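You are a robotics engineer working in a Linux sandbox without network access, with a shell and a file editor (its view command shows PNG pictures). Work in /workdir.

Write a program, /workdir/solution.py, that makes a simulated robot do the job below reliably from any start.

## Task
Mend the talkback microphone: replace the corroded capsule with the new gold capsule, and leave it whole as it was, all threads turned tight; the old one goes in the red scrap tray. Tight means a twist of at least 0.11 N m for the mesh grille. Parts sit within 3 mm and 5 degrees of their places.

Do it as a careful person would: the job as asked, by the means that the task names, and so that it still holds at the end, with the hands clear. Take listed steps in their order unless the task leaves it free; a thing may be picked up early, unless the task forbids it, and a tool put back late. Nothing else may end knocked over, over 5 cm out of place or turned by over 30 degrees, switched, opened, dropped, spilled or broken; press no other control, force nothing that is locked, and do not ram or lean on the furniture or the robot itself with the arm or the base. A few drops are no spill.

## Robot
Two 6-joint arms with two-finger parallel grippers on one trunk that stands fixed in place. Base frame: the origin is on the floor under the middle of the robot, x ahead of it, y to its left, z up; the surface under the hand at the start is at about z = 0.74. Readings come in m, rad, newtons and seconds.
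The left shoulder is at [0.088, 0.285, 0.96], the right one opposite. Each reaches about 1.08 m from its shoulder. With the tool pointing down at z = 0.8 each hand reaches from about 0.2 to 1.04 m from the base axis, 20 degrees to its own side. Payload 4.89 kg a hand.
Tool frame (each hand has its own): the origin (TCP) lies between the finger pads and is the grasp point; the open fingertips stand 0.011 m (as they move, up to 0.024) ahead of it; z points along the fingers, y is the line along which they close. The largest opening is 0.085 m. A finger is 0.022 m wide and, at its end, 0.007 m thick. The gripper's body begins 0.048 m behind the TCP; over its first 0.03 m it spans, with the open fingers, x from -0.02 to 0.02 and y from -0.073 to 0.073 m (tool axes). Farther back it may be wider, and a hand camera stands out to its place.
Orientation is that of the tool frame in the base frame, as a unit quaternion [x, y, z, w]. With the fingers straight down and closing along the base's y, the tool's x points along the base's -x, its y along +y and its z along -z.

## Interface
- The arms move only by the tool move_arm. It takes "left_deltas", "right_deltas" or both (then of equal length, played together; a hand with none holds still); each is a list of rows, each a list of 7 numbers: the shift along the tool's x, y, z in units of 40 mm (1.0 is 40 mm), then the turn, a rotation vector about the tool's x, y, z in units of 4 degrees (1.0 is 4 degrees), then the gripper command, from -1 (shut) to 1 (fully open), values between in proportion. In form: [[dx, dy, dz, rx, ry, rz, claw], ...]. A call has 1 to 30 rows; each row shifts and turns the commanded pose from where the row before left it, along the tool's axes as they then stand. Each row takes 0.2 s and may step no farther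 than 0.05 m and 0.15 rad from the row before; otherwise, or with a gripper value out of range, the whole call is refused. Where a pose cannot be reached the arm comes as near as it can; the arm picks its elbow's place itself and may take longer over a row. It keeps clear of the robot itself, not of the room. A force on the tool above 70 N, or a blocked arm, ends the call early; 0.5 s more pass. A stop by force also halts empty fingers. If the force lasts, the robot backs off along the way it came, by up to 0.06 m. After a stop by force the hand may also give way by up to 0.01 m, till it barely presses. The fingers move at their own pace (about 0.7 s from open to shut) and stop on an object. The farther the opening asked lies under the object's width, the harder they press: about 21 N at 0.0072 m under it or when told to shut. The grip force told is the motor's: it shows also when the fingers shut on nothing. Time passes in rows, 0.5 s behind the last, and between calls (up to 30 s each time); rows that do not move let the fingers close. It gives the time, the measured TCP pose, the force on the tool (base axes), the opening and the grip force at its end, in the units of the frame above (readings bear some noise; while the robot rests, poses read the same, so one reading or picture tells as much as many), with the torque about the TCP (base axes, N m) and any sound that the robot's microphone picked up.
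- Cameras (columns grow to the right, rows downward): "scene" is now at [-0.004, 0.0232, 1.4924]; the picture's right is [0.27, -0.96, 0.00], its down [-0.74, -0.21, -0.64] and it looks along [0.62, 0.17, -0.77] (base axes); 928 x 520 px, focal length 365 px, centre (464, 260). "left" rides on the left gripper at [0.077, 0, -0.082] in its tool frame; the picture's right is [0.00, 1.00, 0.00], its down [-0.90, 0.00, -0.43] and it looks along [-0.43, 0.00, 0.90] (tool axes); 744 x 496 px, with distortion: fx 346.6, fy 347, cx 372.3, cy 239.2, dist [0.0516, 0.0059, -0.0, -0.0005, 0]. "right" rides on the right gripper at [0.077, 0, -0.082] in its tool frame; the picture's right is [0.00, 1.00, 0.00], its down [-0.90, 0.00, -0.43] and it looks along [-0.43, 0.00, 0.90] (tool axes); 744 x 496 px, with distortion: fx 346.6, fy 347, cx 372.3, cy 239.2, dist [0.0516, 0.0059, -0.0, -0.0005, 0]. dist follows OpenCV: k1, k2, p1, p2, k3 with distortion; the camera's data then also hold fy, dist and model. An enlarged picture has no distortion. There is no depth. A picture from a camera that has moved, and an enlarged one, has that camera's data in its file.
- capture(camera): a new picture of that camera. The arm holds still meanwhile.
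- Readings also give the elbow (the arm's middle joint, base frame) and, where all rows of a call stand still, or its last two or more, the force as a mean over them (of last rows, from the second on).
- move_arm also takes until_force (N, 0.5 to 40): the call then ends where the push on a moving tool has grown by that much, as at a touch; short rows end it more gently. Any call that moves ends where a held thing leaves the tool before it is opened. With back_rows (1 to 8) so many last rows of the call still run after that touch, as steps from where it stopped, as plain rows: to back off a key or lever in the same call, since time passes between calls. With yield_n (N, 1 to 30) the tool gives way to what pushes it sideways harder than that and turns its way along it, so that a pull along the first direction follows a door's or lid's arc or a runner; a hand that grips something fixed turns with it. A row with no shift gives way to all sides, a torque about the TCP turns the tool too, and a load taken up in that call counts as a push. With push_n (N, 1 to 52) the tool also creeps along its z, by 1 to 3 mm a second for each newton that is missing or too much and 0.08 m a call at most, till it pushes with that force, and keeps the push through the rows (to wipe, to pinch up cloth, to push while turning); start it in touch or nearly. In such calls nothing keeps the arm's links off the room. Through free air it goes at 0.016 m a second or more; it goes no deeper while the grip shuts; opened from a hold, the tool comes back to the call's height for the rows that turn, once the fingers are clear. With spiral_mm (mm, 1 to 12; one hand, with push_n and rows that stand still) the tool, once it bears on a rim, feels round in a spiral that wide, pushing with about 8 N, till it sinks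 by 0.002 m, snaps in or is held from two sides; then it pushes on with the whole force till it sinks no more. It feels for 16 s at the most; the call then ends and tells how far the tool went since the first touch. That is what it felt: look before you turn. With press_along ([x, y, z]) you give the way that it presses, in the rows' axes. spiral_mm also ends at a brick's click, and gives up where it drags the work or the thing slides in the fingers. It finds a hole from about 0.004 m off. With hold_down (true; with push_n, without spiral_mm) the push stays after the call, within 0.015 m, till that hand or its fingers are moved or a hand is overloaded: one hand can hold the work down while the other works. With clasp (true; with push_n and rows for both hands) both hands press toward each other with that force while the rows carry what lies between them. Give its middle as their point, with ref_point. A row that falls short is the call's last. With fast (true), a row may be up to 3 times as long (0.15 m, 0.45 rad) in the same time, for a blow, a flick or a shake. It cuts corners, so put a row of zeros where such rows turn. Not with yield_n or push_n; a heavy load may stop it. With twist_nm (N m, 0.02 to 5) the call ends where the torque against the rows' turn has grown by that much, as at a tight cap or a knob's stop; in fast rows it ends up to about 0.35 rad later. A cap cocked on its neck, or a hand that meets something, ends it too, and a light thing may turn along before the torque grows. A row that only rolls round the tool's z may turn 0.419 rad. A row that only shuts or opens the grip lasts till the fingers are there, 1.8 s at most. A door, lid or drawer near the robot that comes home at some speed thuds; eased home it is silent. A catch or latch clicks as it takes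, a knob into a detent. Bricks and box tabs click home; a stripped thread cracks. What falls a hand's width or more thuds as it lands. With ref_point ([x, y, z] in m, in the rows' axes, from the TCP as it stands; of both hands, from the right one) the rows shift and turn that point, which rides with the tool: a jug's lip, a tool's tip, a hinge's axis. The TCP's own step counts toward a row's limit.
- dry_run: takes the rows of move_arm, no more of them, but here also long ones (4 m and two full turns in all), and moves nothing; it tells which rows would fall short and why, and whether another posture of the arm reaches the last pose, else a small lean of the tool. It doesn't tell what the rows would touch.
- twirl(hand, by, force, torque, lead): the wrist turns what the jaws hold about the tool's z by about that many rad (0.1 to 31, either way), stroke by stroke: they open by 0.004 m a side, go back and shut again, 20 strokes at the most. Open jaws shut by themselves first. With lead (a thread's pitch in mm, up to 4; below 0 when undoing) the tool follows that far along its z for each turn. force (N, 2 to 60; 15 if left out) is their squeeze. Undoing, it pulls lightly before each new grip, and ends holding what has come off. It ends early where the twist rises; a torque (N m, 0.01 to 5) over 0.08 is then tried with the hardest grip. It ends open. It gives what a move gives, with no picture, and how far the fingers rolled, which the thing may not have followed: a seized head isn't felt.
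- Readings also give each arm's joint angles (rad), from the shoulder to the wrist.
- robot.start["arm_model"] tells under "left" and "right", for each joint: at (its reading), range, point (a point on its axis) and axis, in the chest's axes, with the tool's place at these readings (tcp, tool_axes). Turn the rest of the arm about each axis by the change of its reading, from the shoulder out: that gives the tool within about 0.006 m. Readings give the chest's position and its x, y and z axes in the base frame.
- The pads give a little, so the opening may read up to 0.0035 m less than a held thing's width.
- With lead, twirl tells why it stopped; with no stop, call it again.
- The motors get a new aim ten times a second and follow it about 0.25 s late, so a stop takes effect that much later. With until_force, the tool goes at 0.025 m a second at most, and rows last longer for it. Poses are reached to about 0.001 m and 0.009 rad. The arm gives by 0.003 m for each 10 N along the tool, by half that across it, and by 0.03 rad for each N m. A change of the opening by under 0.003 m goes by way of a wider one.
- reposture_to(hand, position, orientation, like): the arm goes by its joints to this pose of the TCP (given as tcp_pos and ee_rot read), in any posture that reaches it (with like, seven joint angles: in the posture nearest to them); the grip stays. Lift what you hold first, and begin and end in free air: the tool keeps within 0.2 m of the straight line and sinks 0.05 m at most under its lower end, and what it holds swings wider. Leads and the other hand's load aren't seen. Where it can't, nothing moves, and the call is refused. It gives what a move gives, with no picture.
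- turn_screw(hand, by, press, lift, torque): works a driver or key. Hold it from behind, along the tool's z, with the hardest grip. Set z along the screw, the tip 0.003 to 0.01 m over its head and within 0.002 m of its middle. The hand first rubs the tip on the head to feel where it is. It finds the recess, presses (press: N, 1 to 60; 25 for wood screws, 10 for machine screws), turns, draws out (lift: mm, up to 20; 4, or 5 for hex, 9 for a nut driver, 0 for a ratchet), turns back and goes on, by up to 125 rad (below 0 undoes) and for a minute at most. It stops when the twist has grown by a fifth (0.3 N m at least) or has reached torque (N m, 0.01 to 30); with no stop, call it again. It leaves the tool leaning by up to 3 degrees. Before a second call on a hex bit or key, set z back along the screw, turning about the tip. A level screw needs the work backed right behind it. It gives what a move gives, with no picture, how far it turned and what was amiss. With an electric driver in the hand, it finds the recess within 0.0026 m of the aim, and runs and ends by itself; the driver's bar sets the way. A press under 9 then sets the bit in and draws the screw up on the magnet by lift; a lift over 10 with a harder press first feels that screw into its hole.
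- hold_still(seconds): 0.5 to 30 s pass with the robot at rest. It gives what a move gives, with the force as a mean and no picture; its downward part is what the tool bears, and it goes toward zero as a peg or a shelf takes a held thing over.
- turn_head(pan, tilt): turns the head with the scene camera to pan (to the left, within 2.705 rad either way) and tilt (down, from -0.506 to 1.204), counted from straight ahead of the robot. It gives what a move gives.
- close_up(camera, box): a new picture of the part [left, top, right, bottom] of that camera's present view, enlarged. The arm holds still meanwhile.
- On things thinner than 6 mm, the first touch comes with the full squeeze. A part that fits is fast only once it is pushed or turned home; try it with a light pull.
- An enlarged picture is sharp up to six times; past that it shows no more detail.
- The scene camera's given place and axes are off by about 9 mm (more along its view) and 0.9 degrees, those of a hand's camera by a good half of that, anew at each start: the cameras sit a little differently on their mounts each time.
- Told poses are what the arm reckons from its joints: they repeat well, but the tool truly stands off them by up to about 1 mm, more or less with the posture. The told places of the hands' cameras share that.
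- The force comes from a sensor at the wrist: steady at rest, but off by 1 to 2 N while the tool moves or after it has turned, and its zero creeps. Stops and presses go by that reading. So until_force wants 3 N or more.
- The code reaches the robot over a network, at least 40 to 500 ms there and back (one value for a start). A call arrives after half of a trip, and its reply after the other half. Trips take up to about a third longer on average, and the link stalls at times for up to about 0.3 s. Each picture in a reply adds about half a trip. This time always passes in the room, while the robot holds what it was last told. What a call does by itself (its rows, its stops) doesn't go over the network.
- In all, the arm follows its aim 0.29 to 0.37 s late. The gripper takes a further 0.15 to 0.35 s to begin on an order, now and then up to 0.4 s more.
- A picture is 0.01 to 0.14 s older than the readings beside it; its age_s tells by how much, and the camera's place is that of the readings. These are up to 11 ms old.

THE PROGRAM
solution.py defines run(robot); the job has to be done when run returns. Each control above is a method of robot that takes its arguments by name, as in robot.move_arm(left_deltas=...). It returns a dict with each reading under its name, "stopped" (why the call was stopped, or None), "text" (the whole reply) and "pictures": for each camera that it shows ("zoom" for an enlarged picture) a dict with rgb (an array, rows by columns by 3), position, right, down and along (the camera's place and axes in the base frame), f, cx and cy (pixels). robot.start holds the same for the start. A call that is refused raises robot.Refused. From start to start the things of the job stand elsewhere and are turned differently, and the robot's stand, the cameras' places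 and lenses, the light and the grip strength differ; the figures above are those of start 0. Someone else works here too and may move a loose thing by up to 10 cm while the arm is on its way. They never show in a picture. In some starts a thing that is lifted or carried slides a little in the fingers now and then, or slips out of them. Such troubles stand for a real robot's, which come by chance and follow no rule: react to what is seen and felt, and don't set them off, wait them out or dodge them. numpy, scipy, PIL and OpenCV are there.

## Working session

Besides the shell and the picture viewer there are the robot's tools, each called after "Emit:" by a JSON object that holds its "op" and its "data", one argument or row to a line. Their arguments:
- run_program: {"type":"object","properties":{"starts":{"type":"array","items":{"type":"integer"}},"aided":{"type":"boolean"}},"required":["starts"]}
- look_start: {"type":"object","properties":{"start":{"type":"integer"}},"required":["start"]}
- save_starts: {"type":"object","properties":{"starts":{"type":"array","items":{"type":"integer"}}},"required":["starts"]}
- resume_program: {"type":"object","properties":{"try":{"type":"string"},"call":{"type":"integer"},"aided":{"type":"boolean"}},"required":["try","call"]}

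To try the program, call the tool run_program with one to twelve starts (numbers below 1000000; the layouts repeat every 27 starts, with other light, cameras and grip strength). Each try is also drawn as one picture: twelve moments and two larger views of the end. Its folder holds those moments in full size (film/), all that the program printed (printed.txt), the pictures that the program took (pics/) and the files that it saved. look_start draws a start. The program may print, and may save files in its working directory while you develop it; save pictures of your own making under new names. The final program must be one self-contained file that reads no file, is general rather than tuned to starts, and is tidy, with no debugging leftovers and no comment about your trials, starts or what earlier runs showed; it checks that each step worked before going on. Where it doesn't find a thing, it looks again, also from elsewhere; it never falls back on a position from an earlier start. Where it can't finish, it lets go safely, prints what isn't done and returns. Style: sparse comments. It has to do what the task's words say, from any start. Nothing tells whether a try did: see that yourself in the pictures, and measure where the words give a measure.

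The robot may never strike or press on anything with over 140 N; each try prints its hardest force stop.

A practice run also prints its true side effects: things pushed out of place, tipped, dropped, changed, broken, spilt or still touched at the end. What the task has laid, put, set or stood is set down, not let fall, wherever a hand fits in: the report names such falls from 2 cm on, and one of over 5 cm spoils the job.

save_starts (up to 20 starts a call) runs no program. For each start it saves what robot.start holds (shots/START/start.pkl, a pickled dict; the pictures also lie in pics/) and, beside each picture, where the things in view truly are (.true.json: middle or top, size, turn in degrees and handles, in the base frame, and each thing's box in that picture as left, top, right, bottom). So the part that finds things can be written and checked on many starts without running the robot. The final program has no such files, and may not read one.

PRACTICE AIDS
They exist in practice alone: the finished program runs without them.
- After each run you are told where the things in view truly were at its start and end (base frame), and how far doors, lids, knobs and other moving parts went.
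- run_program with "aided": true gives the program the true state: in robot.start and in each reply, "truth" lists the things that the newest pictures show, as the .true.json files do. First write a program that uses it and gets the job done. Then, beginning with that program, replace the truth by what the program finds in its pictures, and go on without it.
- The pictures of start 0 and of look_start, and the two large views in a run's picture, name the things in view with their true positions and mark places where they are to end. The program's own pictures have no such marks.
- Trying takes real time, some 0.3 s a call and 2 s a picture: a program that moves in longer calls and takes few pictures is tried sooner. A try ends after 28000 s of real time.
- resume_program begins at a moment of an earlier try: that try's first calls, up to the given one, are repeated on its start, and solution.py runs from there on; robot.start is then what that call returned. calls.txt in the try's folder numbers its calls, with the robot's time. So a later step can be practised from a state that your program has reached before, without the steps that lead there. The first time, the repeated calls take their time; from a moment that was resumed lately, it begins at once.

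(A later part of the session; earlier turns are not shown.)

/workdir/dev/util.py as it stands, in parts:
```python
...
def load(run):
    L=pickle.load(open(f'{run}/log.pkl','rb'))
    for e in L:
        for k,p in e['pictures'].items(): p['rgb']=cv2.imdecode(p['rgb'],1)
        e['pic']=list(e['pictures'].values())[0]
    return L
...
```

```bash
cd /workdir && cat dev/e_arm.py
```

```text
class Link:
    """Passes calls on to the robot, and keeps its last readings and all that it has heard."""

    def __init__(self, robot):
        self.robot, self.readings, self.heard = robot, robot.start, ""

    def call(self, name, **arguments):
        try:
            reply = getattr(self.robot, name)(**arguments)
        except self.robot.Refused as refusal:
            raise Trouble(f"{name} was refused: {refusal}") from None
        self.heard += str(reply.get("heard") or "")
        if "left_tcp_pos" in reply:
            self.readings = reply
        return reply

    def picture(self, camera, frame=None):
        if frame is None:
            return self.call("capture", camera=camera)["pictures"][camera]
        return self.call("close_up", camera=camera, box=[int(v) for v in frame])["pictures"]["zoom"]


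class Arm:
    """One arm: its kinematics, its camera, the pose it was last told, and its moves."""

    def __init__(self, link, side):
        self.link, self.side = link, side
        start = link.robot.start
        self.told = self.first_pose = self.pose()
        self.first_view = View(start["pictures"][side])
        self.opening, self.mount = WIDEST, np.zeros(6)
        model, chest = start["arm_model"][side], np.array(start["chest position"])
        joints, tcp = model["point"] + chest, model["tcp"] + chest
        across, along = np.array(model["axis"][1]), np.array(model["tool_axes"][2])
        self.base = joints[0]
        self.length = sum(np.linalg.norm(np.cross(joints[b] - joints[a], across))
                          for a, b in ((1, 3), (3, 4)))
        self.hand = (tcp - joints[5]) @ along
        wrist = tcp - self.hand * along
        self.crank = np.linalg.norm(wrist - joints[5])
        self.offset = (wrist - self.base) @ across

    def read(self, name):
        return np.array(self.link.readings[f"{self.side}_{name}"])

    def pose(self):
        return Pose(self.read("tcp_pos"), Rotation.from_quat(self.read("ee_rot")).as_matrix())

    def wrist(self, pos, along):
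        """The first wrist joint's place, the second one's axis, and the normal of the arm's plane."""
        middle = pos - self.hand * along
        x, y, _ = middle - self.base
        swing = np.arctan2(y, x) - np.arcsin(np.clip(self.offset / np.hypot(x, y), -1, 1))
        across = heading(swing + np.pi / 2)
        axis = unit(np.cross(along, across))
        return middle - self.crank * axis, axis, across

    def reaches(self, pose):
        joint, _, across = self.wrist(pose.pos, pose.axes[:, 2])
        return 0.15 < np.linalg.norm(np.cross(joint - self.base, across)) < self.length - 0.012

    def posed(self, pos, along=-UP, roll=0.0):
        """A pose by the way the fingers point and the last joint's turn from its middle."""
        x = turn(along * roll) @ -self.wrist(pos, along)[1]
        return Pose(pos, np.column_stack([x, np.cross(along, x), along]))

    def roll(self, pose):
        x, y, _ = pose.axes[:, 0] @ self.posed(pose.pos, pose.axes[:, 2]).axes
        return np.arctan2(y, x)

    def balls(self, pose, opening):
        """Centres and radii of balls that fill the hand, its camera and the wrist."""
        half = opening / 2
        finger = np.array([(0, half + 0.003, 0.012, 0.009), (0, half + 0.01, -0.008, 0.013),
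                           (0, half + 0.02, -0.03, 0.018), (0, 0.05, -0.06, 0.025)])
        body = [(0, 0, -0.09, 0.04), (0, 0, -0.14, 0.045), (0, 0, -0.19, 0.05),
                (0, 0, -0.25, 0.06), (0.08, 0, -0.095, 0.03)]
        local = np.vstack([finger, finger * [1, -1, 1, 1], body])
        joint, _, across = self.wrist(pose.pos, pose.axes[:, 2])
        centres = np.vstack([pose.carry(local[:, :3]), joint, joint - self.offset * across])
        return centres, np.append(local[:, 3], [0.065, 0.065])

    def fingers(self):
        half = 500 * self.read("finger_gap")
        tip = 26 - 13 * (max(half, 0) / 42.5) ** 2.5
        pad = box((-13, 13), (half - 1, half + 11), (-20, tip))
        links = np.vstack([box((-15, 15), (half + 2, half + 22), [tip - 22]),
                           box((-23, 23), (min(half, 20), 85), [-60])])
        return [self.pose().carry(part * [1, side, 1]) for part in (pad, links) for side in (-1, 1)]

    def look(self, point=None, radius=None, load=()):
        """A picture of the hand's camera: whole, or enlarged round a point."""
        frame = None
        if point is not None:
            view = self.first_view
            view.remount(self.mount)
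            point = (self.first_pose @ self.pose().inverse()).carry(point)
            half = np.minimum(radius * view.scale(point) * np.array([1.5, 1]), view.size / 2)
            middle = np.clip(view.project(point), half, view.size - half)
            frame = [*(middle - half), *(middle + half)]
        return View(self.link.picture(self.side, frame), self.mount, [*self.fingers(), *load])

    def way(self, start, end, speed):
        """The poses, one a row, of a straight move that starts and ends softly."""
        first, last = self.roll(start), self.roll(end)
        swing = abs(last - first) + 1.5 * angle_between(start.axes[:, 2], end.axes[:, 2])
        length = np.linalg.norm(end.pos - start.pos)
        count = int(1.5 * max(length / (0.2 * speed), (swing + 2 * length) / 0.14)) + 1
        shares = np.linspace(0, 1, count + 1)
        return [self.posed(start.pos + t * (end.pos - start.pos),
                           unit(start.axes[:, 2] + t * (end.axes[:, 2] - start.axes[:, 2])),
                           first + t * (last - first)) for t in shares ** 2 * (3 - 2 * shares)]

    def send(self, steps, **how):
        """Plays rows with the present grip. Tells whether they ran without a stop."""
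        claw = 2 * np.clip(self.opening / WIDEST, 0, 1) - 1
        rows = [[float(v) for v in (*step, claw)] for step in steps]
        return not self.link.call("move_arm", **{f"{self.side}_deltas": rows}, **how)["stopped"]

    def follow(self, poses, **how):
        for i in range(0, len(poses), 30):
            batch = poses[i:i + 30]
            steps = [a.inverse() @ b for a, b in zip([self.told] + batch, batch)]
            rows = [(*step.pos / 0.04, *Rotation.from_matrix(step.axes).as_rotvec(True) / 4)
                    for step in steps]
            through = self.send(rows, **how)
            self.told = batch[-1]
            if not through or np.linalg.norm(self.pose().pos - self.told.pos) > 0.005:
                self.told = self.pose()
                return False
        return True

    def move(self, pose, speed=0.2, **how):
        return self.follow(self.way(self.told, pose, speed)[1:], **how)

    def spin(self, angle, rise=0.0, step=0.38):
        shares = np.linspace(0, 1, int(abs(angle) / step) + 2)[1:]
        return self.follow([self.told @ Pose(-t * rise * UP, turn(t * angle * UP)) for t in shares])

    def align(self, pose):
        """Takes out the small error with which the arm reaches a pose."""
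        for _ in range(3):
            if apart(self.pose().pos, pose.pos) > 0.0003:
                self.move(pose @ self.pose().inverse() @ self.told)

    def grip(self, opening):
        self.opening = opening
        self.send([np.zeros(6)])

    def push_down(self, force, rows, **how):
        down = [float(v) for v in -self.told.axes[2]]
        self.send([np.zeros(6)] * rows, push_n=force, press_along=down, **how)
        self.told = self.pose()

    def twirl(self, **how):
        stopped = self.link.call("twirl", hand=self.side, **how)["stopped"]
        self.told, self.opening = self.pose(), float(self.read("finger_gap"))
        return stopped


class Bench:
    """The table: the things of the job, and a map of what else stands on it."""

    CELL = 0.005

    def __init__(self):
        self.mic, self.tray, self.grille, self.liner = microphone(), tray(), grille(), liner()
        self.old, self.new = capsule("corroded capsule", "green"), capsule("gold capsule", "gold")
        ticks = np.arange(0.2, 1.3, self.CELL), np.arange(-0.8, 0.8, self.CELL), [TABLE]
        self.grid = np.stack(np.meshgrid(*ticks), -1)[:, :, 0]
        self.free = np.zeros(self.grid.shape[:2], bool)
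        self.paper = np.zeros(self.grid.shape[:2], np.float32)
        self.clutter = self.grid[0]

    def placed(self, but=None):
        things = self.mic, self.tray, self.grille, self.liner, self.old, self.new
        return [thing for thing in things if thing.pose and thing is not but]

    def note(self, view, radius):
        """Enters where a picture shows bare wood, and guesses the height of the rest."""
        pixels = view.project(self.grid)
        seen = view.shows(pixels, 2) & (sample(view.covered(view.hidden, 6), pixels) == 0)
        seen &= np.linalg.norm((self.grid - view.place)[..., :2], axis=2) < radius
        known = sample(view.covered([thing.pose.carry(thing.points) for thing in self.placed()]), pixels)
        free = (sample(view.masks["wood"], pixels) > 0.5) | (cv2.dilate(known, disc(3)) > 0)
        self.free[seen], self.paper[seen] = free[seen], sample(view.masks["paper"], pixels)[seen]
        depth = ndimage.distance_transform_edt(1 - self.bare()) * self.CELL
        leaflet = cv2.blur(self.paper, (31, 31)) > 0.2
        height = np.where(leaflet, np.minimum(1.4 * depth, 0.27), np.minimum(0.015 + 0.6 * depth, 0.07))
        self.clutter = (self.grid + height[..., None] * UP)[(depth > 0) & (depth < 0.25)][::2]

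    def bare(self):
        return opened(closed(self.free, 1), 2)

    def on_table(self, spot, radius):
        return np.any(np.linalg.norm((self.grid[self.bare() > 0] - spot)[:, :2], axis=1) < radius)

    def obstacles(self, but=None):
        bodies = [thing.pose.carry(thing.points) for thing in self.placed(but)]
        return cKDTree(np.vstack([self.clutter, *bodies]))

    def free_spot(self, thing, arms):
        """A roomy place near the microphone that these arms reach easily."""
        spots = self.grid[::2, ::2][self.bare()[::2, ::2] > 0]
        room = cKDTree(self.obstacles(thing).data[:, :2]).query(spots[:, :2])[0]
        cost = np.linalg.norm(spots - self.mic.near, axis=1)
        cost += 10 * np.maximum(0.07 - room, 0) + 3 * np.maximum(0.1 - room, 0)
        for arm in arms:
            distance = np.linalg.norm((spots - arm.base)[:, :2], axis=1)
            cost += 3 * np.maximum(np.abs(distance - 0.62) - 0.17, 0)
        return spots[cost.argmin()]
```

```bash
cd /workdir && cat dev/f_handle.py
```

```text
class Plan(NamedTuple):
    cost: float
    arm: Arm = None
    grasp: Pose = None
    spot: np.ndarray = None
    axes: np.ndarray = None


class Handler:
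    """Finds, picks up, carries and sets down things, one arm at a time."""

    def __init__(self, robot):
        self.link, self.bench = Link(robot), Bench()
        self.arms = [Arm(self.link, side) for side in ("left", "right")]
        self.held = self.hold = None

    def clearance(self, pose, obstacles):
        centres, radii = self.arm.balls(pose, max(self.arm.opening, self.arm.read("finger_gap")))
        if self.held:
            load = (pose @ self.hold).carry(self.held.points[::10])
            centres, radii = np.vstack([centres, load]), np.append(radii, [0.008] * len(load))
        return np.min(obstacles.query(centres, distance_upper_bound=0.1)[0] - radii)

    def go(self, pose, **how):
        arrived = self.arm.move(pose, **how)
        self.check_grip()
        if not arrived:
            raise Trouble("the hand was stopped on its way")

    def travel(self, goal):
        """Goes up, across and down to a pose, no higher than is needed to clear everything."""
        arm, obstacles = self.arm, self.bench.obstacles()
        for level in min(arm.told.pos[2], goal.pos[2]) + np.arange(0, 0.3, 0.015):
            ends = [pose.raised(max(level - pose.pos[2], 0)) for pose in (arm.told, goal)]
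            if not all(arm.reaches(pose) for pose in ends):
                break
            if all(self.clearance(pose, obstacles) > 0.012 for pose in arm.way(*ends, 0.06)):
                for pose in (*ends, goal):
                    if not np.allclose(np.vstack(pose), np.vstack(arm.told), atol=2e-4):
                        self.go(pose, speed=0.15 if self.held else 0.2)
                return
        raise Trouble("the hand has no clear way")

    def rest(self):
        self.travel(self.arm.posed(self.arm.base + [0.45, 0, 0.2]))

    def use(self, arm):
        if arm is not self.arm:
            self.rest()
            self.arm = arm
        if not arm.mount.any():
            self.find(self.bench.mic, self.calibrate)

    def look(self, point=None, radius=None):
        load = [(self.arm.pose() @ self.hold).carry(1.2 * self.held.points)] if self.held else []
        return self.arm.look(point, radius, load)

    def stance(self, arm, point, distance, roll):
        """A pose from which the hand looks at a point, leaning no more than its reach needs."""
        obstacles = self.bench.obstacles()
        outward = -arm.posed(point).axes[:, 0]
        for lean in np.radians([0, 10, 20, 30, 40]):
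            along = outward * np.sin(lean) - UP * np.cos(lean)
            for extra in (0, 0.03, 0.06, 0.1):
                pose = arm.posed(point - (distance + extra) * along, along, roll)
                if arm.reaches(pose.raised(0.04)) and self.clearance(pose, obstacles) > 0.015:
                    return pose
        return None

    def view_of(self, point, distance, roll, radius=None):
        pose = self.stance(self.arm, point, distance, roll)
        if not pose:
            raise Trouble("the hand cannot get over the place")
        if not self.held:
            self.arm.opening = WIDEST
        self.travel(pose)
        return self.look(point, radius) if radius else self.look()

    def overviews(self):
        """Pictures of the head's camera, as it stood at first and then turned aside."""
        self.rest()
        pan, tilt = self.link.robot.start["head pan, tilt"]
        for aside in (0, 0.5, -0.5):
            if abs(self.link.readings["head pan, tilt"][0] - pan - aside) > 0.1:
                self.link.call("turn_head", pan=pan + aside, tilt=tilt)
            whole = View(self.link.picture("scene"))
            yield whole, View(self.link.picture("scene", [*whole.size * 0.27, *whole.size * 0.73]))

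    def spot(self, view, thing, around, radius):
        spots = sightings(view, thing, around, radius, self.bench.placed(thing))
        return [spot for spot in spots if self.bench.on_table(spot, thing.radius + 0.03)]

    def candidates(self, thing):
        """Where a thing may be: where it was, around there, and anywhere on the table."""
        last = at_height(thing.near, TABLE)
        yield last
        for roll in (1.5, -1.5):
            if self.stance(self.arm, last, 0.2, roll):
                view = self.view_of(last, 0.2, roll)
                self.bench.note(view, 0.3)
                yield from self.spot(view, thing, last, 0.25)[:2]
        for _, view in self.overviews():
            self.bench.note(view, 1.5)
            yield from self.spot(view, thing, last, 0.5)

    def find(self, thing, measure):
        thing.pose = None
        for spot in self.candidates(thing):
            if measure(thing, spot):
                return
        raise Trouble(f"the {thing.name} is not to be found")

    def calibrate(self, mic, spot):
        """Works out how the hand's camera sits, from pictures all round the microphone."""
        arm, top = self.arm, self.bench.grille
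        if not self.measure_stand(mic, spot, slack=0.01):
            return False
        guess = mic.near
        views = [self.view_of(at_height(guess, TABLE + 0.04), distance, roll, 0.085)
                 for distance, roll in ((0.12, 1.6), (0.19, 0), (0.12, -1.6))]

        def sights(numbers, stack):
            for view in views:
                view.remount(numbers[3:])
            return [(view, thing, thing.resting(guess + numbers[:3], thing.seat))
                    for view in views for thing in stack]

        spread = np.array([0.02, 0.02, 0] + [0.005] * 3 + [0.006] * 3)
        numbers, support = fit(lambda change: sights(change, [mic]), spread, 0.02)
        if top.near is None:
            more, support = fit(lambda change: sights(numbers + change, [mic, top]), spread, 0.004)
            numbers = numbers + more
        mic.pose = None
        if support > 0.6:
            arm.mount, mic.pose = numbers[3:], mic.resting(guess + numbers[:3])
        return support > 0.6

    def measure_stand(self, thing, spot, slack=0.0):
        """Looks for the microphone or the tray at a spot."""
        point = at_height(spot, TABLE + 0.03)
        if not self.stance(self.arm, point, 0.14, 0):
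            return False
        view = self.view_of(point, 0.14, 0, 0.09)
        for seen in sightings(view, thing, spot, 0.05):
            for yaw in np.arange(4) * np.pi / 4:
                start = thing.resting(seen, TABLE, turn(yaw * UP))
                pose, support = refine([view], thing, start, (0.01, 0.01, slack), (0, 0, 0.4), 0.02)
                if support > 0.55:
                    thing.pose = thing.resting(pose.pos, TABLE, pose.axes)
                    self.bench.note(view, 0.3)
                    return True
        return False

    def measure_part(self, thing, spot):
        """Looks for a loose part at a spot, from two sides."""
        point = at_height(spot, TABLE + thing.level)
        arms = [arm for arm in self.arms if self.stance(arm, point, 0.11, 0)]
        if not arms:
            return False
        self.use(self.arm if self.arm in arms else arms[0])
        views, spots = [], []
        for roll in (1.0, -0.4):
            views.append(self.view_of(point, 0.11, roll, thing.radius + 0.04))
            seen = sightings(views[-1], thing, point, 0.05, self.bench.placed())
            if not seen:
                return False
            point = seen[0]
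            spots.append(point)
        pose, support = locate(views, thing, crossing(views, spots))
        if support < (0.35 if thing is self.bench.grille else 0.5):
            return False
        thing.pose = Pose(pose.pos, np.eye(3)) if pose.tilt() < 0.06 else pose
        for view in views:
            self.bench.note(view, 0.3)
        return True

    def cost(self, arm, pose, opening, obstacles):
        high = pose.raised(max(TABLE + 0.18 - pose.pos[2], 0.05))
        if not (arm.reaches(pose) and arm.reaches(high)) or abs(arm.roll(pose)) > 2.9:
            return np.inf
        centres, radii = arm.balls(pose, opening)
        room = obstacles.query(centres, distance_upper_bound=0.1)[0] - radii
        room = np.append(room, (centres[:, 2] - radii - TABLE)[radii > 0.02])
        lean = np.pi - pose.tilt()
        return lean + lean ** 2 + 0.03 * abs(arm.roll(pose)) + 1e4 * np.sum(np.maximum(0.01 - room, 0) ** 2)

    def landing(self, arm, thing, hold, axes, spot, obstacles):
        """The best turn about the vertical for bringing a held thing to a spot, with its cost."""
        poses = [thing.resting(spot, spot[2], turn(yaw * UP) @ axes @ hold.axes) @ hold.inverse()
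                 for yaw in np.radians(range(0, 360, 15))]
        return min(((self.cost(arm, pose, thing.opening, obstacles), pose.axes) for pose in poses),
                   key=lambda option: option[0])

    def plan(self, arm, thing, spot, most_lean=30, right_up=False):
        """The best grasp for taking a thing to a spot."""
        obstacles = self.bench.obstacles(thing)
        options = [(self.cost(arm, grasp, thing.opening, obstacles), grasp, swing)
                   for grasp, swing in grasps(thing, arm.posed(thing.pose.pos).axes[:, 1], most_lean, right_up)]
        best = Plan(np.inf)
        for cost, grasp, swing in sorted(options, key=lambda option: option[0]):
            cost += 2.0 * self.arms.index(arm)
            if cost < best.cost:
                hold = grasp.inverse() @ thing.pose
                more, axes = self.landing(arm, thing, hold, swing @ grasp.axes, spot, obstacles)
                if cost + more < best.cost:
                    best = Plan(cost + more, arm, grasp, spot, axes)
        return best

    def straddle(self, thing, plan):
        """Brings the open fingers round a thing, after a last look at it."""
        if not plan.arm:
            raise Trouble(f"the {thing.name} is out of reach")
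        self.use(plan.arm)
        self.arm.opening = thing.opening
        lift = thing.span()[1] + 0.045 - plan.grasp.pos[2]
        self.travel(plan.grasp.raised(lift))
        view = self.look(thing.pose.pos, thing.radius + 0.03)
        seen, support = refine([view], thing, thing.pose, (0.003, 0.003, 0), reach=0.004)
        if support < 0.3:
            raise Trouble(f"the {thing.name} is no longer where it was")
        grasp = Pose(plan.grasp.pos + seen.pos - thing.pose.pos, plan.grasp.axes)
        thing.pose = seen
        self.go(grasp, speed=0.04, until_force=7)
        self.arm.align(grasp)

    def close_on(self, thing):
        self.arm.grip(0)
        hold = self.arm.pose().inverse() @ thing.pose
        axis = hold.axes[:, 2]
        # The pads centre the thing between them and lay its axis in their plane.
        self.hold = Pose(hold.pos * [1, 0, 1], turn(np.cross(axis, axis * [1, 0, 1])) @ hold.axes)
        self.held, thing.pose = thing, None
        self.check_grip()

    def pick(self, thing, plan):
        self.straddle(thing, plan)
        self.close_on(thing)
        self.lift()

    def lift(self):
        """Raises what is held: off the table, or until it is clear of the microphone."""
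        rise = 0.012
        if apart(self.carried().pos, self.bench.mic.near) < 0.03:
            rise += max(self.held.entry - self.foot(), 0)
        self.go(self.arm.told.raised(rise), speed=0.03)

    def carried(self):
        return self.arm.pose() @ self.hold

    def foot(self):
        return self.held.span(self.carried())[0]

    def check_grip(self):
        if self.held and abs(self.arm.read("finger_gap") - 2 * self.held.radius) > 0.004:
            thing, self.held = self.held, None
            thing.near = self.carried().pos
            raise Trouble(f"the {thing.name} is not in the fingers")

    def check_hold(self):
        """Looks at what is held, which may have slid or tipped between the pads."""
        thing, pose = self.held, self.carried()
        views = [self.arm.look(pose.pos, thing.radius + 0.028)]
        trials = [refine(views, thing, pose.raised(-slide), (0, 0, 0.005), reach=0.004)
                  for slide in (0, 0.007, 0.014, 0.021, -0.007)]
        pose, support = max(trials, key=lambda trial: trial[1])
        tipped = refine(views, thing, pose, [0.002] * 3, (0.05, 0.05, 0), 0.005)
        if tipped[1] > support + 0.2:
            pose, support = tipped
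        if support > 0.35:
            self.hold = self.arm.pose().inverse() @ pose

    def over(self, spot, height, axes):
        """The hand's pose that has the held thing over a spot with its foot at a height."""
        axes = axes @ self.hold.axes
        if axes[2, 2] > 0.9:
            axes = turn(np.cross(axes[:, 2], UP)) @ axes
        return self.held.resting(spot, height, axes) @ self.hold.inverse()

    def bring_over(self, stand, height, axes):
        """Carries what is held over the microphone or the tray, and follows if that was moved."""
        for _ in range(4):
            aim = stand.pose
            self.travel(self.over(aim.pos, height, axes))
            view = self.look(at_height(aim.pos, TABLE + 0.015), 0.075)
            pose, support = refine([view], stand, aim, (0.005, 0.005, 0), (0, 0, 0.05))
            if support < 0.45:
                self.find(stand, self.measure_stand)
                continue
            stand.pose = pose
            if apart(pose.pos, aim.pos) < 0.004:
                return
        raise Trouble(f"the {stand.name} does not stay in place")

    def set_down(self, spot, floor, axes):
        for _ in range(3):
            self.check_hold()
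            free = self.arm.move(self.over(spot, floor - 0.006, axes), speed=0.018, until_force=4)
            self.check_grip()
            if free or self.foot() < floor + 0.0025:
                break
        self.release()

    def release(self):
        thing, self.held = self.held, None
        thing.pose = self.carried()
        self.arm.grip(thing.opening - 0.004)
        self.withdraw(thing.span()[1])

    def withdraw(self, top):
        self.go(self.arm.told.raised(max(top + 0.04 - self.arm.told.pos[2], 0.005)), speed=0.08)

    def put_aside(self):
        spot = self.bench.free_spot(self.held, [self.arm, self.arms[0]])
        _, axes = self.landing(self.arm, self.held, self.hold, self.arm.told.axes, spot,
                               self.bench.obstacles())
        self.travel(self.over(spot, TABLE + 0.022, axes))
        self.set_down(spot, TABLE, axes)

    def park(self, thing):
        """Moves a thing to a free spot, turning it towards upright on the way."""
        lean = 60 if thing.pose.tilt() > 0 else 30
        plan = cheapest(self.plan(arm, thing, self.bench.free_spot(thing, [arm, self.arms[0]]), lean, True)
                        for arm in self.arms)
        self.pick(thing, plan)
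        self.travel(self.over(plan.spot, TABLE + 0.022, plan.axes))
        self.set_down(plan.spot, TABLE, plan.axes)

    def fetch(self, thing, arms, most_lean):
        """Takes a loose part up for the microphone. Gives the hand's axes for fitting it."""
        for _ in range(4):
            self.find(thing, self.measure_part)
            if thing.pose.tilt() == 0:
                spot = at_height(self.bench.mic.near, TABLE + 0.12)
                plan = cheapest(self.plan(arm, thing, spot, most_lean) for arm in arms)
                if plan.arm:
                    self.pick(thing, plan)
                    return plan.axes
            self.park(thing)
        raise Trouble(f"the {thing.name} could not be stood up")

    def free_hand(self):
        """Leaves the hand empty and in free air."""
        if self.held:
            self.arm.grip(0)
            self.check_grip()
            self.lift()
            self.put_aside()
        else:
            if self.arm.opening == 0:
                self.arm.grip(float(self.arm.read("finger_gap")) + 0.012)
            self.withdraw(TABLE + 0.12)


def cheapest(plans):
    return min(plans, key=lambda plan: plan.cost)


def grasps(thing, across, most_lean, right_up):
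    """Poses for gripping a round thing across its axis, each with the swing that rights it.

    One grasp can turn it by about a quarter, so what is upside down is laid on its side first.
    """
    axis, tilt = thing.pose.axes[:, 2], thing.pose.tilt()
    angle = right_up * (tilt if tilt < 2 else tilt - np.pi / 2)
    pivots = [unit(np.cross(axis, UP))] if 0 < tilt < 3 else \
        [turn(yaw * UP) @ across for yaw in np.radians(range(0, 360 if angle else 180, 15))]
    points = thing.pose.carry(thing.points)
    for pivot in pivots:
        swing = turn(pivot * angle)
        pads = thing.pose.carry(thing.hold * UP - thing.half)
        for up in (swing[2], UP):
            pads = pads + up * max(0.019 - pads @ up + np.min(points @ up), 0)
        for lean in np.radians(range(-most_lean, most_lean + 1, 10)):
            along = turn(pivot * lean) @ -UP
            if (swing @ along)[2] < -0.45:
                pos = pads - 0.012 * along + (tilt == 0) * 0.011 * abs(np.sin(lean)) * UP
                for closing in (pivot, -pivot):
                    yield Pose(pos, np.column_stack([np.cross(closing, along), closing, along])), swing
```

```bash
cd /workdir && cat dev/g_job.py; cat dev/logger.py dev/harness.py
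```

```text
class Repair(Handler):
    """The job itself. Each step is chosen by what a fresh look shows on top of the microphone."""

    PITCH = 0.001
    STROKE = 5.4

    def __init__(self, robot):
        super().__init__(robot)
        self.neck = neck()
        self.scrapped = self.inserted = self.lined = self.tight = self.checked = False

    def snapped(self):
        """The capsule snaps as it seats, and pops if it is levered loose again."""
        return self.inserted and self.link.heard.rfind("snap") > self.link.heard.rfind("pop")

    def left_to_do(self):
        steps = {"corroded capsule into the scrap tray": self.scrapped,
                 "gold capsule snapped in": self.snapped(),
                 "foam liner put back": self.lined,
                 "mesh grille screwed back on tight": self.tight,
                 "last check": self.checked}
        return [step for step, done in steps.items() if not done]

    def survey(self):
        bench = self.bench
        for self.arm in self.arms:
            self.rest()
        wanted = bench.mic, bench.tray, bench.new
        for whole, view in self.overviews():
            bench.note(whole, 1.5)
            for thing in wanted:
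                if not thing.pose:
                    for spot in self.spot(view, thing, np.array([0.65, 0, TABLE]), 0.55)[:1]:
                        thing.pose = thing.resting(spot)
            bench.note(view, 1.5)
            if all(thing.pose for thing in wanted):
                self.arms.sort(key=lambda arm: apart(arm.base, bench.mic.near))
                return
        raise Trouble("the microphone, the tray or the gold capsule is not in sight")

    def top_part(self):
        """What is uppermost on the microphone."""
        bench = self.bench
        self.use(self.arms[0])
        self.find(bench.mic, self.measure_stand)
        for roll in (0, 1.2, -1.2):
            views = [self.view_of(at_height(bench.mic.near, TABLE + 0.09), 0.08, roll, 0.045)]
            play = 0.002 if roll else 0.0001
            trials = [(thing, *refine(views, thing, thing.resting(bench.mic.near, foot),
                                      (play, play, 0.004), (20 * play, 20 * play, 0), 0.005))
                      for thing in (self.neck, bench.old, bench.new, bench.liner, bench.grille)
                      for foot in np.arange(thing.seat, thing.entry + 0.005, 0.009)]
            thing, pose, support = max(trials, key=lambda trial: trial[2])
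            if support > 0.55:
                thing.pose = Pose(pose.pos, np.eye(3)) if pose.tilt() < 0.1 else pose
                return thing
        raise Trouble("what is on the microphone cannot be made out")

    def straddle_grille(self):
        grille = self.bench.grille
        pos = at_height(grille.near, grille.span()[0] + grille.hold + 0.012)
        self.straddle(grille, Plan(0, self.arm, self.arm.posed(pos)))

    def unscrew(self):
        """Undoes the grille stroke by stroke, until a light pull brings it along."""
        arm, grille = self.arm, self.bench.grille
        strokes = 4 if grille.span()[0] < grille.seat + 2 * self.PITCH else 1
        self.straddle_grille()
        centre = arm.pose().pos
        for stroke in range(1, 8):
            arm.spin(self.STROKE / 2 - arm.roll(arm.told))
            arm.align(Pose(at_height(centre, arm.pose().pos[2]), arm.pose().axes))
            self.close_on(grille)
            arm.spin(-self.STROKE, self.PITCH * self.STROKE / (2 * np.pi), step=0.2)
            start = arm.told
            if stroke >= strokes:
                if arm.move(start.raised(0.01), speed=0.007, until_force=5):
                    return
                self.go(start, speed=0.02)
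            grille.pose, self.held = self.carried(), None
            arm.grip(grille.opening)
        raise Trouble("the mesh grille does not come off its thread")

    def take_off_grille(self):
        grille = self.bench.grille
        self.tight = False
        if grille.span()[0] > grille.seat + 0.006:
            self.park(grille)
        else:
            self.unscrew()
            self.lift()
            self.put_aside()

    def scrap(self, loose):
        bench = self.bench
        self.find(bench.tray, self.measure_stand)
        if loose:
            self.find(bench.old, self.measure_part)
        floor = TABLE + 0.004
        plan = cheapest(self.plan(arm, bench.old, at_height(bench.tray.near, floor)) for arm in self.arms)
        if not plan.arm:
            self.park(bench.old)
            return
        self.pick(bench.old, plan)
        self.bring_over(bench.tray, floor + 0.045, plan.axes)
        self.set_down(bench.tray.near, floor, plan.axes)
        self.scrapped = self.in_tray()

    def in_tray(self):
        bench = self.bench
        self.find(bench.tray, self.measure_stand)
        bench.old.near = bench.tray.near
        self.find(bench.old, self.measure_part)
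        inside = np.all(np.abs(bench.tray.pose.inverse().carry(bench.old.near)[:2]) < (0.03, 0.04))
        return inside and bench.old.span()[0] < TABLE + 0.01

    def offer(self, thing, arms, most_lean):
        """Fetches a part and lines it up on the microphone, just short of touching."""
        mic = self.bench.mic
        axes = self.fetch(thing, arms, most_lean)
        self.bring_over(mic, thing.entry + 0.022, axes)
        self.check_hold()
        goal = self.over(mic.near, thing.entry + 0.003, axes)
        if self.arm.move(goal, speed=0.025, until_force=4):
            self.arm.align(goal)
        self.check_grip()

    def sunk(self, level):
        """Whether the held part's foot is down at a level."""
        self.check_grip()
        if abs(self.foot() - level) > 0.002:
            self.check_hold()
        return self.foot() < level + 0.002

    def snap_in(self):
        self.inserted, self.link.heard = True, ""
        self.arm.push_down(10, 5, spiral_mm=4)
        if not (self.sunk(self.held.seat) and self.snapped()):
            raise Trouble("the gold capsule did not snap in")
        self.release()

    def press_capsule(self):
        new = self.bench.new
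        if new.pose.tilt() > 0 or apart(new.near, self.bench.mic.near) > 0.003:
            self.park(new)
            return
        self.straddle(new, self.plan(self.arm, new, at_height(new.near, TABLE + 0.12)))
        self.close_on(new)
        self.snap_in()

    def slide_on(self, level):
        """Lets the held part sink with a light push, giving way sideways."""
        for _ in range(5):
            before = self.arm.pose().pos[2]
            self.arm.push_down(4, 15, yield_n=1)
            self.check_grip()
            if self.foot() < level + 0.0007 or before - self.arm.pose().pos[2] < 0.001:
                break
        return self.sunk(level)

    def fit_liner(self):
        liner = self.bench.liner
        self.offer(liner, self.arms[:1], 0)
        if not self.slide_on(liner.seat):
            raise Trouble("the foam liner did not slide over the capsule")
        self.release()

    def fit_grille(self):
        grille = self.bench.grille
        self.offer(grille, self.arms[:1], 0)
        thread = grille.seat + 3 * self.PITCH
        if not self.slide_on(thread) and self.foot() < self.neck.seat + 0.003:
            self.arm.push_down(6, 5, spiral_mm=2.5)
        if not self.sunk(thread):
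            raise Trouble("the mesh grille did not reach its thread")
        self.release()

    def tighten(self):
        arm, grille = self.arm, self.bench.grille
        self.straddle_grille()
        if not any(arm.twirl(by=22, force=25, lead=1000 * self.PITCH, torque=0.17) for _ in range(2)):
            raise Trouble("the thread of the mesh grille does not take")
        # The sensor's zero shifts as the wrist rolls, so the twist is measured in small steps.
        arm.grip(0)
        zero = arm.read("torque")[2]
        for _ in range(20):
            arm.spin(0.03)
            if arm.read("torque")[2] - zero > 0.25:
                break
        twist = arm.read("torque")[2]
        arm.grip(grille.opening)
        self.tight = twist - arm.read("torque")[2] > 0.16
        self.withdraw(grille.span()[1])
        if not self.tight:
            raise Trouble("the mesh grille does not get tight")

    def step(self):
        bench = self.bench
        if any(thing.near is None for thing in (bench.mic, bench.tray, bench.new)):
            self.survey()
        top = self.top_part()
        proud = top.span()[0] - top.seat
        if top is not bench.grille:
            self.lined = top is bench.liner and self.snapped() and proud < 0.003
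        if top is bench.old or (top is self.neck and not self.scrapped):
            self.scrap(loose=top is self.neck)
        elif top is self.neck:
            self.offer(bench.new, self.arms, 30)
            self.snap_in()
        elif top is bench.new and not self.snapped():
            self.press_capsule()
        elif top is bench.new:
            self.fit_liner()
        elif top is bench.liner and not self.lined:
            self.park(bench.liner)
        elif top is bench.liner:
            self.fit_grille()
        elif not self.snapped() or proud > 0.006:
            self.take_off_grille()
        elif not self.tight or proud > 0.002:
            self.tighten()
        elif self.in_tray():
            self.checked = True
        else:
            self.scrap(loose=True)

    def recover(self):
        for _ in range(3):
            try:
                self.free_hand()
                return
            except Trouble as trouble:
                print(f"While freeing the hand: {trouble}.")
        if self.held:
            self.arm.move(self.arm.told.raised(TABLE - self.foot()), speed=0.025, until_force=4)
            self.release()


def run(robot):
    repair = Repair(robot)
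    setbacks = 0
    try:
        for _ in range(30):
            if repair.checked or setbacks > 10:
                break
            try:
                repair.step()
            except Trouble as trouble:
                print(f"Setback: {trouble}.")
                setbacks += 1
                repair.recover()
        repair.rest()
    except Trouble as trouble:
        print(f"Stopped: {trouble}.")
    missing = repair.left_to_do()
    print("Not done: " + "; ".join(missing) + "." if missing else "The microphone is mended.")
import pickle as _pk
np.set_printoptions(precision=4, suppress=True, linewidth=220)
class Logged:
    def __init__(s, robot, verbose=True):
        s._r=robot; s.start=robot.start; s.Refused=robot.Refused; s.log=[]; s.truth={}; s.tag=''; s.n=0; s.f=open('trace.txt','w'); s.read=robot.start
        s._note('start',{},robot.start)
    def say(s,*a):
        print(*a,file=s.f,flush=True)
    def _note(s,name,kw,r):
        known=('clock','left_','right_','chest','head pan','left joints','right joints','taken')
        if 'clock' in r: s.read=r
        h=kw.get('hand') or ('left' if 'left_deltas' in kw else 'right' if 'right_deltas' in kw else None)
        opts={k:(np.round(v,3).tolist() if not isinstance(v,str) else v) for k,v in kw.items() if 'deltas' not in k and k!='hand'}
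        extra=[l.replace('the commanded pose now lies on the row\'s line, as far along as the tool got','').replace('the commanded pose is now the measured one','').replace('the force on the tool changed by as much as was asked','touch') for l in r['text'].split('\n') if not l.startswith(known) and 'of its own' not in l]
        if h and 'clock' in r:
            s.say(s.n,s.tag,name,r['clock'],h,r[h+'_tcp_pos'],'q6',r[h+'_joint angles'][6],'F',r.get(h+'_mean force',r[h+'_contact_force']),'Tz',r[h+'_torque'][2],'gap',r[h+'_finger_gap'],r[h+'_grip_force'],opts or '',extra or '')
        else: s.say(s.n,s.tag,name,opts,extra or '')
        for t in r.get('truth') or []:
            if 'centre' in t and 'shirt' not in t['name']:
                o=s.truth.get(t['name'])
                if o is None or any(o[k]!=t[k] for k in ('centre','tilt')): s.say('      T',t['name'],t['centre'],t['yaw'],t['tilt'],t['foot_top_z'])
                s.truth[t['name']]=t
        if r.get('pictures'):
            e=dict(n=s.n,tag=s.tag,name=name,kw=kw,truth=dict(s.truth),fresh=[t['name'] for t in r.get('truth') or []],read={k:v for k,v in s.read.items() if k not in('pictures','truth')},pictures={})
            for k,p in r['pictures'].items():
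                q=dict(p); q['rgb']=cv2.imencode('.png',p['rgb'],[cv2.IMWRITE_PNG_COMPRESSION,1])[1]; e['pictures'][k]=q
            s.log.append(e)
    def __getattr__(s,name):
        def f(**kw):
            s.n+=1
            r=getattr(s._r,name)(**kw); s._note(name,kw,r); return r
        return f
    def save(s):
        _pk.dump(s.log,open('log.pkl','wb'))

import sys as _sys, time as _time, traceback as _tb
_run=run
def _fmt(x):
    if isinstance(x,Thing): return x.name
    if isinstance(x,Plan): return f'Plan({x.cost:.2f},{x.arm and x.arm.side},{x.grasp and _fmt(x.grasp)},roll {x.arm and x.arm.roll(x.grasp).round(2)},{x.spot})'
    if isinstance(x,Pose): return f'P({x.pos},{np.degrees(x.tilt()):.1f})'
    if isinstance(x,Arm): return x.side
    if isinstance(x,View): return 'view'
    if isinstance(x,(float,np.floating)): return f'{x:.4f}'
    if isinstance(x,np.ndarray): return str(x) if x.ndim==1 else 'M'
    if isinstance(x,(list,tuple)): return '['+','.join(_fmt(y) for y in x)+']'
    if callable(x): return getattr(x,'__name__','f')
    return str(x) if not isinstance(x,(Handler,Bench)) else ''
def run(robot):
    L=Logged(robot); stack=[]; G=globals()
    TN={'microphone':'talkback microphone','scrap tray':'red scrap tray'}
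    def err(t,p):
        T=L.truth.get(TN.get(t.name,t.name))
        return f" ERR {t.name} {((p.pos-T['centre'])*1000).round(1)} tilt {np.degrees(p.tilt()):.1f}/{T['tilt']}" if T and p else ''
    def wrap(f,name):
        def g(*a,**k):
            stack.append(name); L.tag='/'.join(stack[1:]); t=_time.process_time()
            try: r=f(*a,**k)
            except Trouble as e: L.say('  '*len(stack),'!!',name,e); raise
            finally: stack.pop(); L.tag='/'.join(stack[1:])
            if name=='refine' and (('locate' in stack) or (stack[-1]=='top_part' and r[1]<0.4) or (stack[-1]=='check_hold' and r[1]<0.3)): return r
            x=''
            if name in('refine','locate'): x=err(a[1],r[0]); a=a[1:3]
            if name=='check_hold': x=f' hold {a[0].hold.pos*1000}'+err(a[0].held,a[0].carried())
            if name=='calibrate': x=f' mount {a[0].arm.mount*1000}'+err(a[1],a[1].pose)
            if name=='fit':
                if stack[-1]!='calibrate': return r
                a=()
            if name=='align': x=f' miss {(a[0].pose().pos-a[1].pos)*1000}'; a=()
            if name=='sunk': x=f' foot {a[0].foot():.4f}'
            L.say('  '*len(stack),'>',name,_fmt(a),'->',_fmt(r),x,f'cpu{_time.process_time()-t:.1f}')
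            return r
        return g
    for n in ('refine','locate','sightings','fit'): G[n]=wrap(G[n],n)
    for c,ns in ((Handler,'calibrate find measure_stand measure_part plan straddle check_hold bring_over set_down park fetch put_aside free_hand lift release'),(Repair,'step survey top_part unscrew scrap in_tray offer sunk snap_in press_capsule fit_liner fit_grille tighten recover'),(Arm,'align'),(Bench,'free_spot')):
        for n in ns.split(): setattr(c,n,wrap(getattr(c,n),n))
    if '_patch' in G: _patch(L)
    try: _run(L)
    except Exception: _tb.print_exc(file=_sys.stdout)
    finally: L.save()
```

```bash
cd /workdir && cat dev/util.py dev/cal.py; cat dev/x0.py | head -60; ls v | tail -20; ls -t /tmp/bash_jobs*/ | head -3; ls runs | tail -12
```

```text
import pickle, cv2, numpy as np, glob
np.set_printoptions(precision=4,suppress=True,linewidth=220)
def load(run):
    L=pickle.load(open(f'{run}/log.pkl','rb'))
    for e in L:
        for k,p in e['pictures'].items(): p['rgb']=cv2.imdecode(p['rgb'],1)
        e['pic']=list(e['pictures'].values())[0]
    return L
def mont(ims,cols,w,out='v/m.png',labels=None,ar=2/3):
    o=[]
    for i,im in enumerate(ims):
        if im.ndim==2: im=np.dstack([im]*3)
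        h=int(w*ar); s=min(w/im.shape[1],h/im.shape[0])
        im=cv2.resize(im,None,fx=s,fy=s,interpolation=cv2.INTER_AREA if s<1 else cv2.INTER_LINEAR)
        c=np.zeros((h,w,3),np.uint8); c[:min(h,im.shape[0]),:min(w,im.shape[1])]=im[:h,:w,::-1]
        if labels: cv2.putText(c,str(labels[i]),(3,14),0,0.45,(0,255,255),1)
        o.append(c)
    while len(o)%cols: o.append(o[0]*0)
    cv2.imwrite(out,np.vstack([np.hstack(o[i:i+cols]) for i in range(0,len(o),cols)]))
import sys,time; sys.path.insert(0,'dev')
from util import *
for f in ('a_head','c_view','d_fit'): exec(open(f'dev/{f}.py').read())
def tool(e,side): return Pose(np.array(e['read'][side+'_tcp_pos']),Rotation.from_quat(e['read'][side+'_ee_rot']).as_matrix())
def fingers(e,side):
    P=tool(e,side); g=e['read'][side+'_finger_gap']*500; tip=26-13*(g/42.5)**2.5
    return [P.carry(b*[1,s,1]) for s in (-1,1) for b in (box((-13,13),(g-1,g+11),(-20,tip)),np.vstack([box((-16,16),(g+2,g+22),[tip-25]),box((-22,22),(g,75),[-50])]))]
def draw(v,items,reach=0.0012):
    im=v.picture['rgb'].copy()
    for c in v.hidden: cv2.polylines(im,[cv2.convexHull(np.float32(v.project(c))).astype(int)],True,(0,255,255))
    for t,m in items:
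        pts,px,n,cl=edges(v,t,m,reach)
        for p in v.project(m.carry(pts)): cv2.circle(im,tuple(np.round(p).astype(int)),2,(0,255,0),-1)
        for p,c in zip(px,cl): cv2.circle(im,tuple(np.round(p).astype(int)),1,(255,0,int(255*(1-c))),-1)
        a,b=v.project(m.carry(np.array([0*UP,t.half]))).astype(int); cv2.arrowedLine(im,tuple(a),tuple(b),(255,255,255),2)
    return im
TH={'mesh grille':grille(),'foam liner':liner(),'gold capsule':capsule('g','gold'),'corroded capsule':capsule('o','green'),'talkback microphone':microphone(),'red scrap tray':tray(),'neck':neck()}
M=pickle.load(open('dev/mounts.pkl','rb'))
import numpy as np, cv2
from scipy.spatial.transform import Rotation as Rot
np.set_printoptions(precision=4, suppress=True, linewidth=200)
def down(yaw=0., lean=0.):
    return Rot.from_euler('z',yaw).as_matrix()@Rot.from_euler('y',-lean).as_matrix()@np.diag([-1.,1,-1])
def claw(gap): return float(np.clip(gap/0.0425-1,-1,1))
def proj(c,p):
    d=np.array(p)-c['position']; z=d@c['along']
    return c['cx']+c['f']*(d@c['right'])/z, c['cy']+c['f']*(d@c['down'])/z
class B:
    def __init__(s,robot):
        s.r=robot; s.seen={}; s.last=robot.start; s.cl={'left':1.,'right':1.}
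        if 'left_tcp_pos' not in s.last: s.last=robot.hold_still(seconds=0.5)
        s.scene=robot.start['pictures'].get('scene')
    def pose(s,h): return np.array(s.last[h+'_tcp_pos']), Rot.from_quat(s.last[h+'_ee_rot']).as_matrix()
    def show(s,h,tag=''):
        r=s.last
        known=('clock','left_','right_','chest','head pan','left joints','right joints')
        extra=[l[:70] for l in r['text'].split('\n') if not l.startswith(known)]
        R=s.pose(h)[1]
        print(tag,r['clock'],h,r[h+'_tcp_pos'],'yaw %.1f'%np.degrees(np.arctan2(-R[0,1],R[1,1])),'F',r.get(h+'_mean force',r[h+'_contact_force']),'T',r[h+'_torque'],'gap',r[h+'_finger_gap'],r[h+'_grip_force'],extra)
    def go(s,h,p=None,R=None,gap=None,step=0.03,rstep=0.14,still=0,tag='',**kw):
        p0,R0=s.pose(h)
        p=p0 if p is None else np.array(p,float); R=R0 if R is None else R
        if gap is not None: s.cl[h]=claw(gap)
        rv=Rot.from_matrix(R0.T@R).as_rotvec()
        n=max(1,int(np.ceil(max(np.linalg.norm(p-p0)/step,np.linalg.norm(rv)/rstep))))
        rows=[]
        for i in range(n):
            Ri=R0@Rot.from_rotvec(rv*i/n).as_matrix()
            rows.append([*(Ri.T@(p-p0)/n/0.04),*(np.degrees(rv/n)/4),s.cl[h]])
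        rows+= [[0]*6+[s.cl[h]]]*still
        rows=[[float(x) for x in r] for r in rows]
        for i in range(0,len(rows),30):
            s.last=s.r.move_arm(**{h+'_deltas':rows[i:i+30]},**kw)
            if s.last['stopped']: break
        s.show(h,tag)
        return s.last
    def rows(s,h,rows,tag='',**kw):
        s.cl[h]=rows[-1][6]
        s.last=s.r.move_arm(**{h+'_deltas':[[float(x) for x in r] for r in rows]},**kw); s.show(h,tag); return s.last
    def grip(s,h,gap,tag='grip',**kw):
        return s.rows(h,[[0]*6+[claw(gap)]],tag,**kw)
    def still(s,h,t=0.5,tag='still'):
        s.last=s.r.hold_still(seconds=t); s.show(h,tag); return s.last
    def twirl(s,h,**kw):
        s.last=s.r.twirl(hand=h,**kw); s.show(h,'twirl'); return s.last
    def zscene(s,p,w=80):
        if s.scene is None: s.scene=s.r.capture(camera='scene')['pictures']['scene']
        u,v=proj(s.scene,p)
        r=s.r.close_up(camera='scene',box=[int(u-w),int(v-w*.56),int(u+w),int(v+w*.56)]); s.tr(r); return r
    def cap(s,h):
        r=s.r.capture(camera=h); s.tr(r); return r
    def zhand(s,h,p,w=90):
        P,R=s.pose(h)
        c=dict(position=P+R@[.077,0,-.082],right=R@[0,1,0],down=R@[-.903,0,-.43],along=R@[-.43,0,.903],f=347,cx=372,cy=240)
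        u,v=proj(c,p)
        r=s.r.close_up(camera=h,box=[int(u-w),int(v-w*.667),int(u+w),int(v+w*.667)]); s.tr(r); return r
    def tr(s,r):
        for t in r.get('truth') or []:
m.png
sc0.png
sc1.png
sc2.png
2199036b674b
011_start4
011_start5
012_start4
013_start4
014_start4
015_start4
016_start16
016_start19
016_start24
016_start6
016_start7
016_start8
```

View /workdir/start0/pics/000_scene.png

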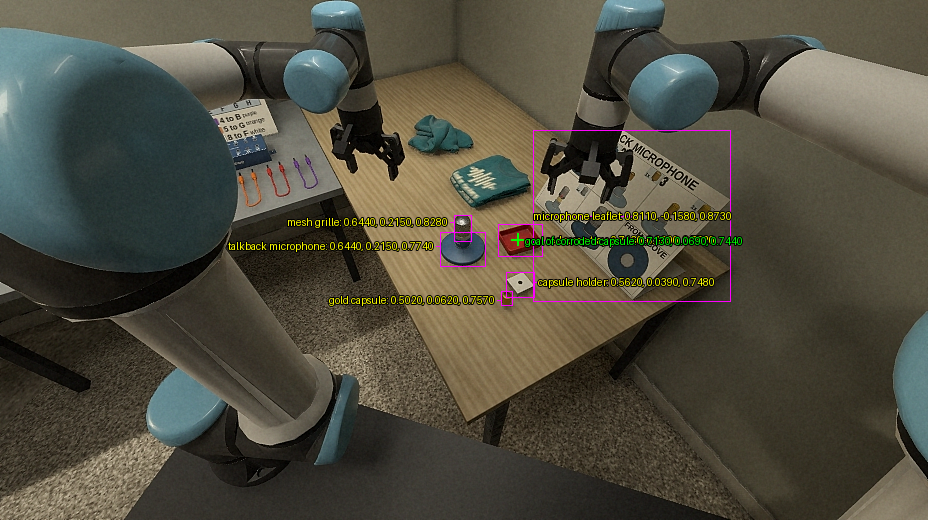

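```bash
cd /workdir && python3 - <<'E'
import sys; sys.path.insert(0,'dev')
from util import *
for r in ('runs/011_start1','runs/016_start6'):
    L=load(r)
    for e in L[:8]: print(e['n'],e['tag'],e['name'],e['kw'],list(e['pictures']))
E
```

```text
0  start {} ['scene', 'right', 'left']
5 scene capture {'camera': 'scene'} ['scene']
6 scene close_up {'camera': 'scene', 'box': [264, 148, 664, 372]} ['zoom']
8 calib capture {'camera': 'left'} ['left']
10 calib capture {'camera': 'left'} ['left']
13 calib capture {'camera': 'left'} ['left']
15 calib capture {'camera': 'left'} ['left']
19 look mesh grille capture {'camera': 'left'} ['left']
0  start {} ['scene', 'right', 'left']
5 scene capture {'camera': 'scene'} ['scene']
6 scene close_up {'camera': 'scene', 'box': [264, 148, 664, 372]} ['zoom']
8 calib close_up {'camera': 'left', 'box': [217, 81, 526, 287]} ['zoom']
10 calib close_up {'camera': 'left', 'box': [174, 83, 569, 346]} ['zoom']
13 calib close_up {'camera': 'left', 'box': [174, 83, 569, 346]} ['zoom']
15 calib close_up {'camera': 'left', 'box': [174, 83, 569, 346]} ['zoom']
18 calib close_up {'camera': 'left', 'box': [200, 82, 543, 311]} ['zoom']
```

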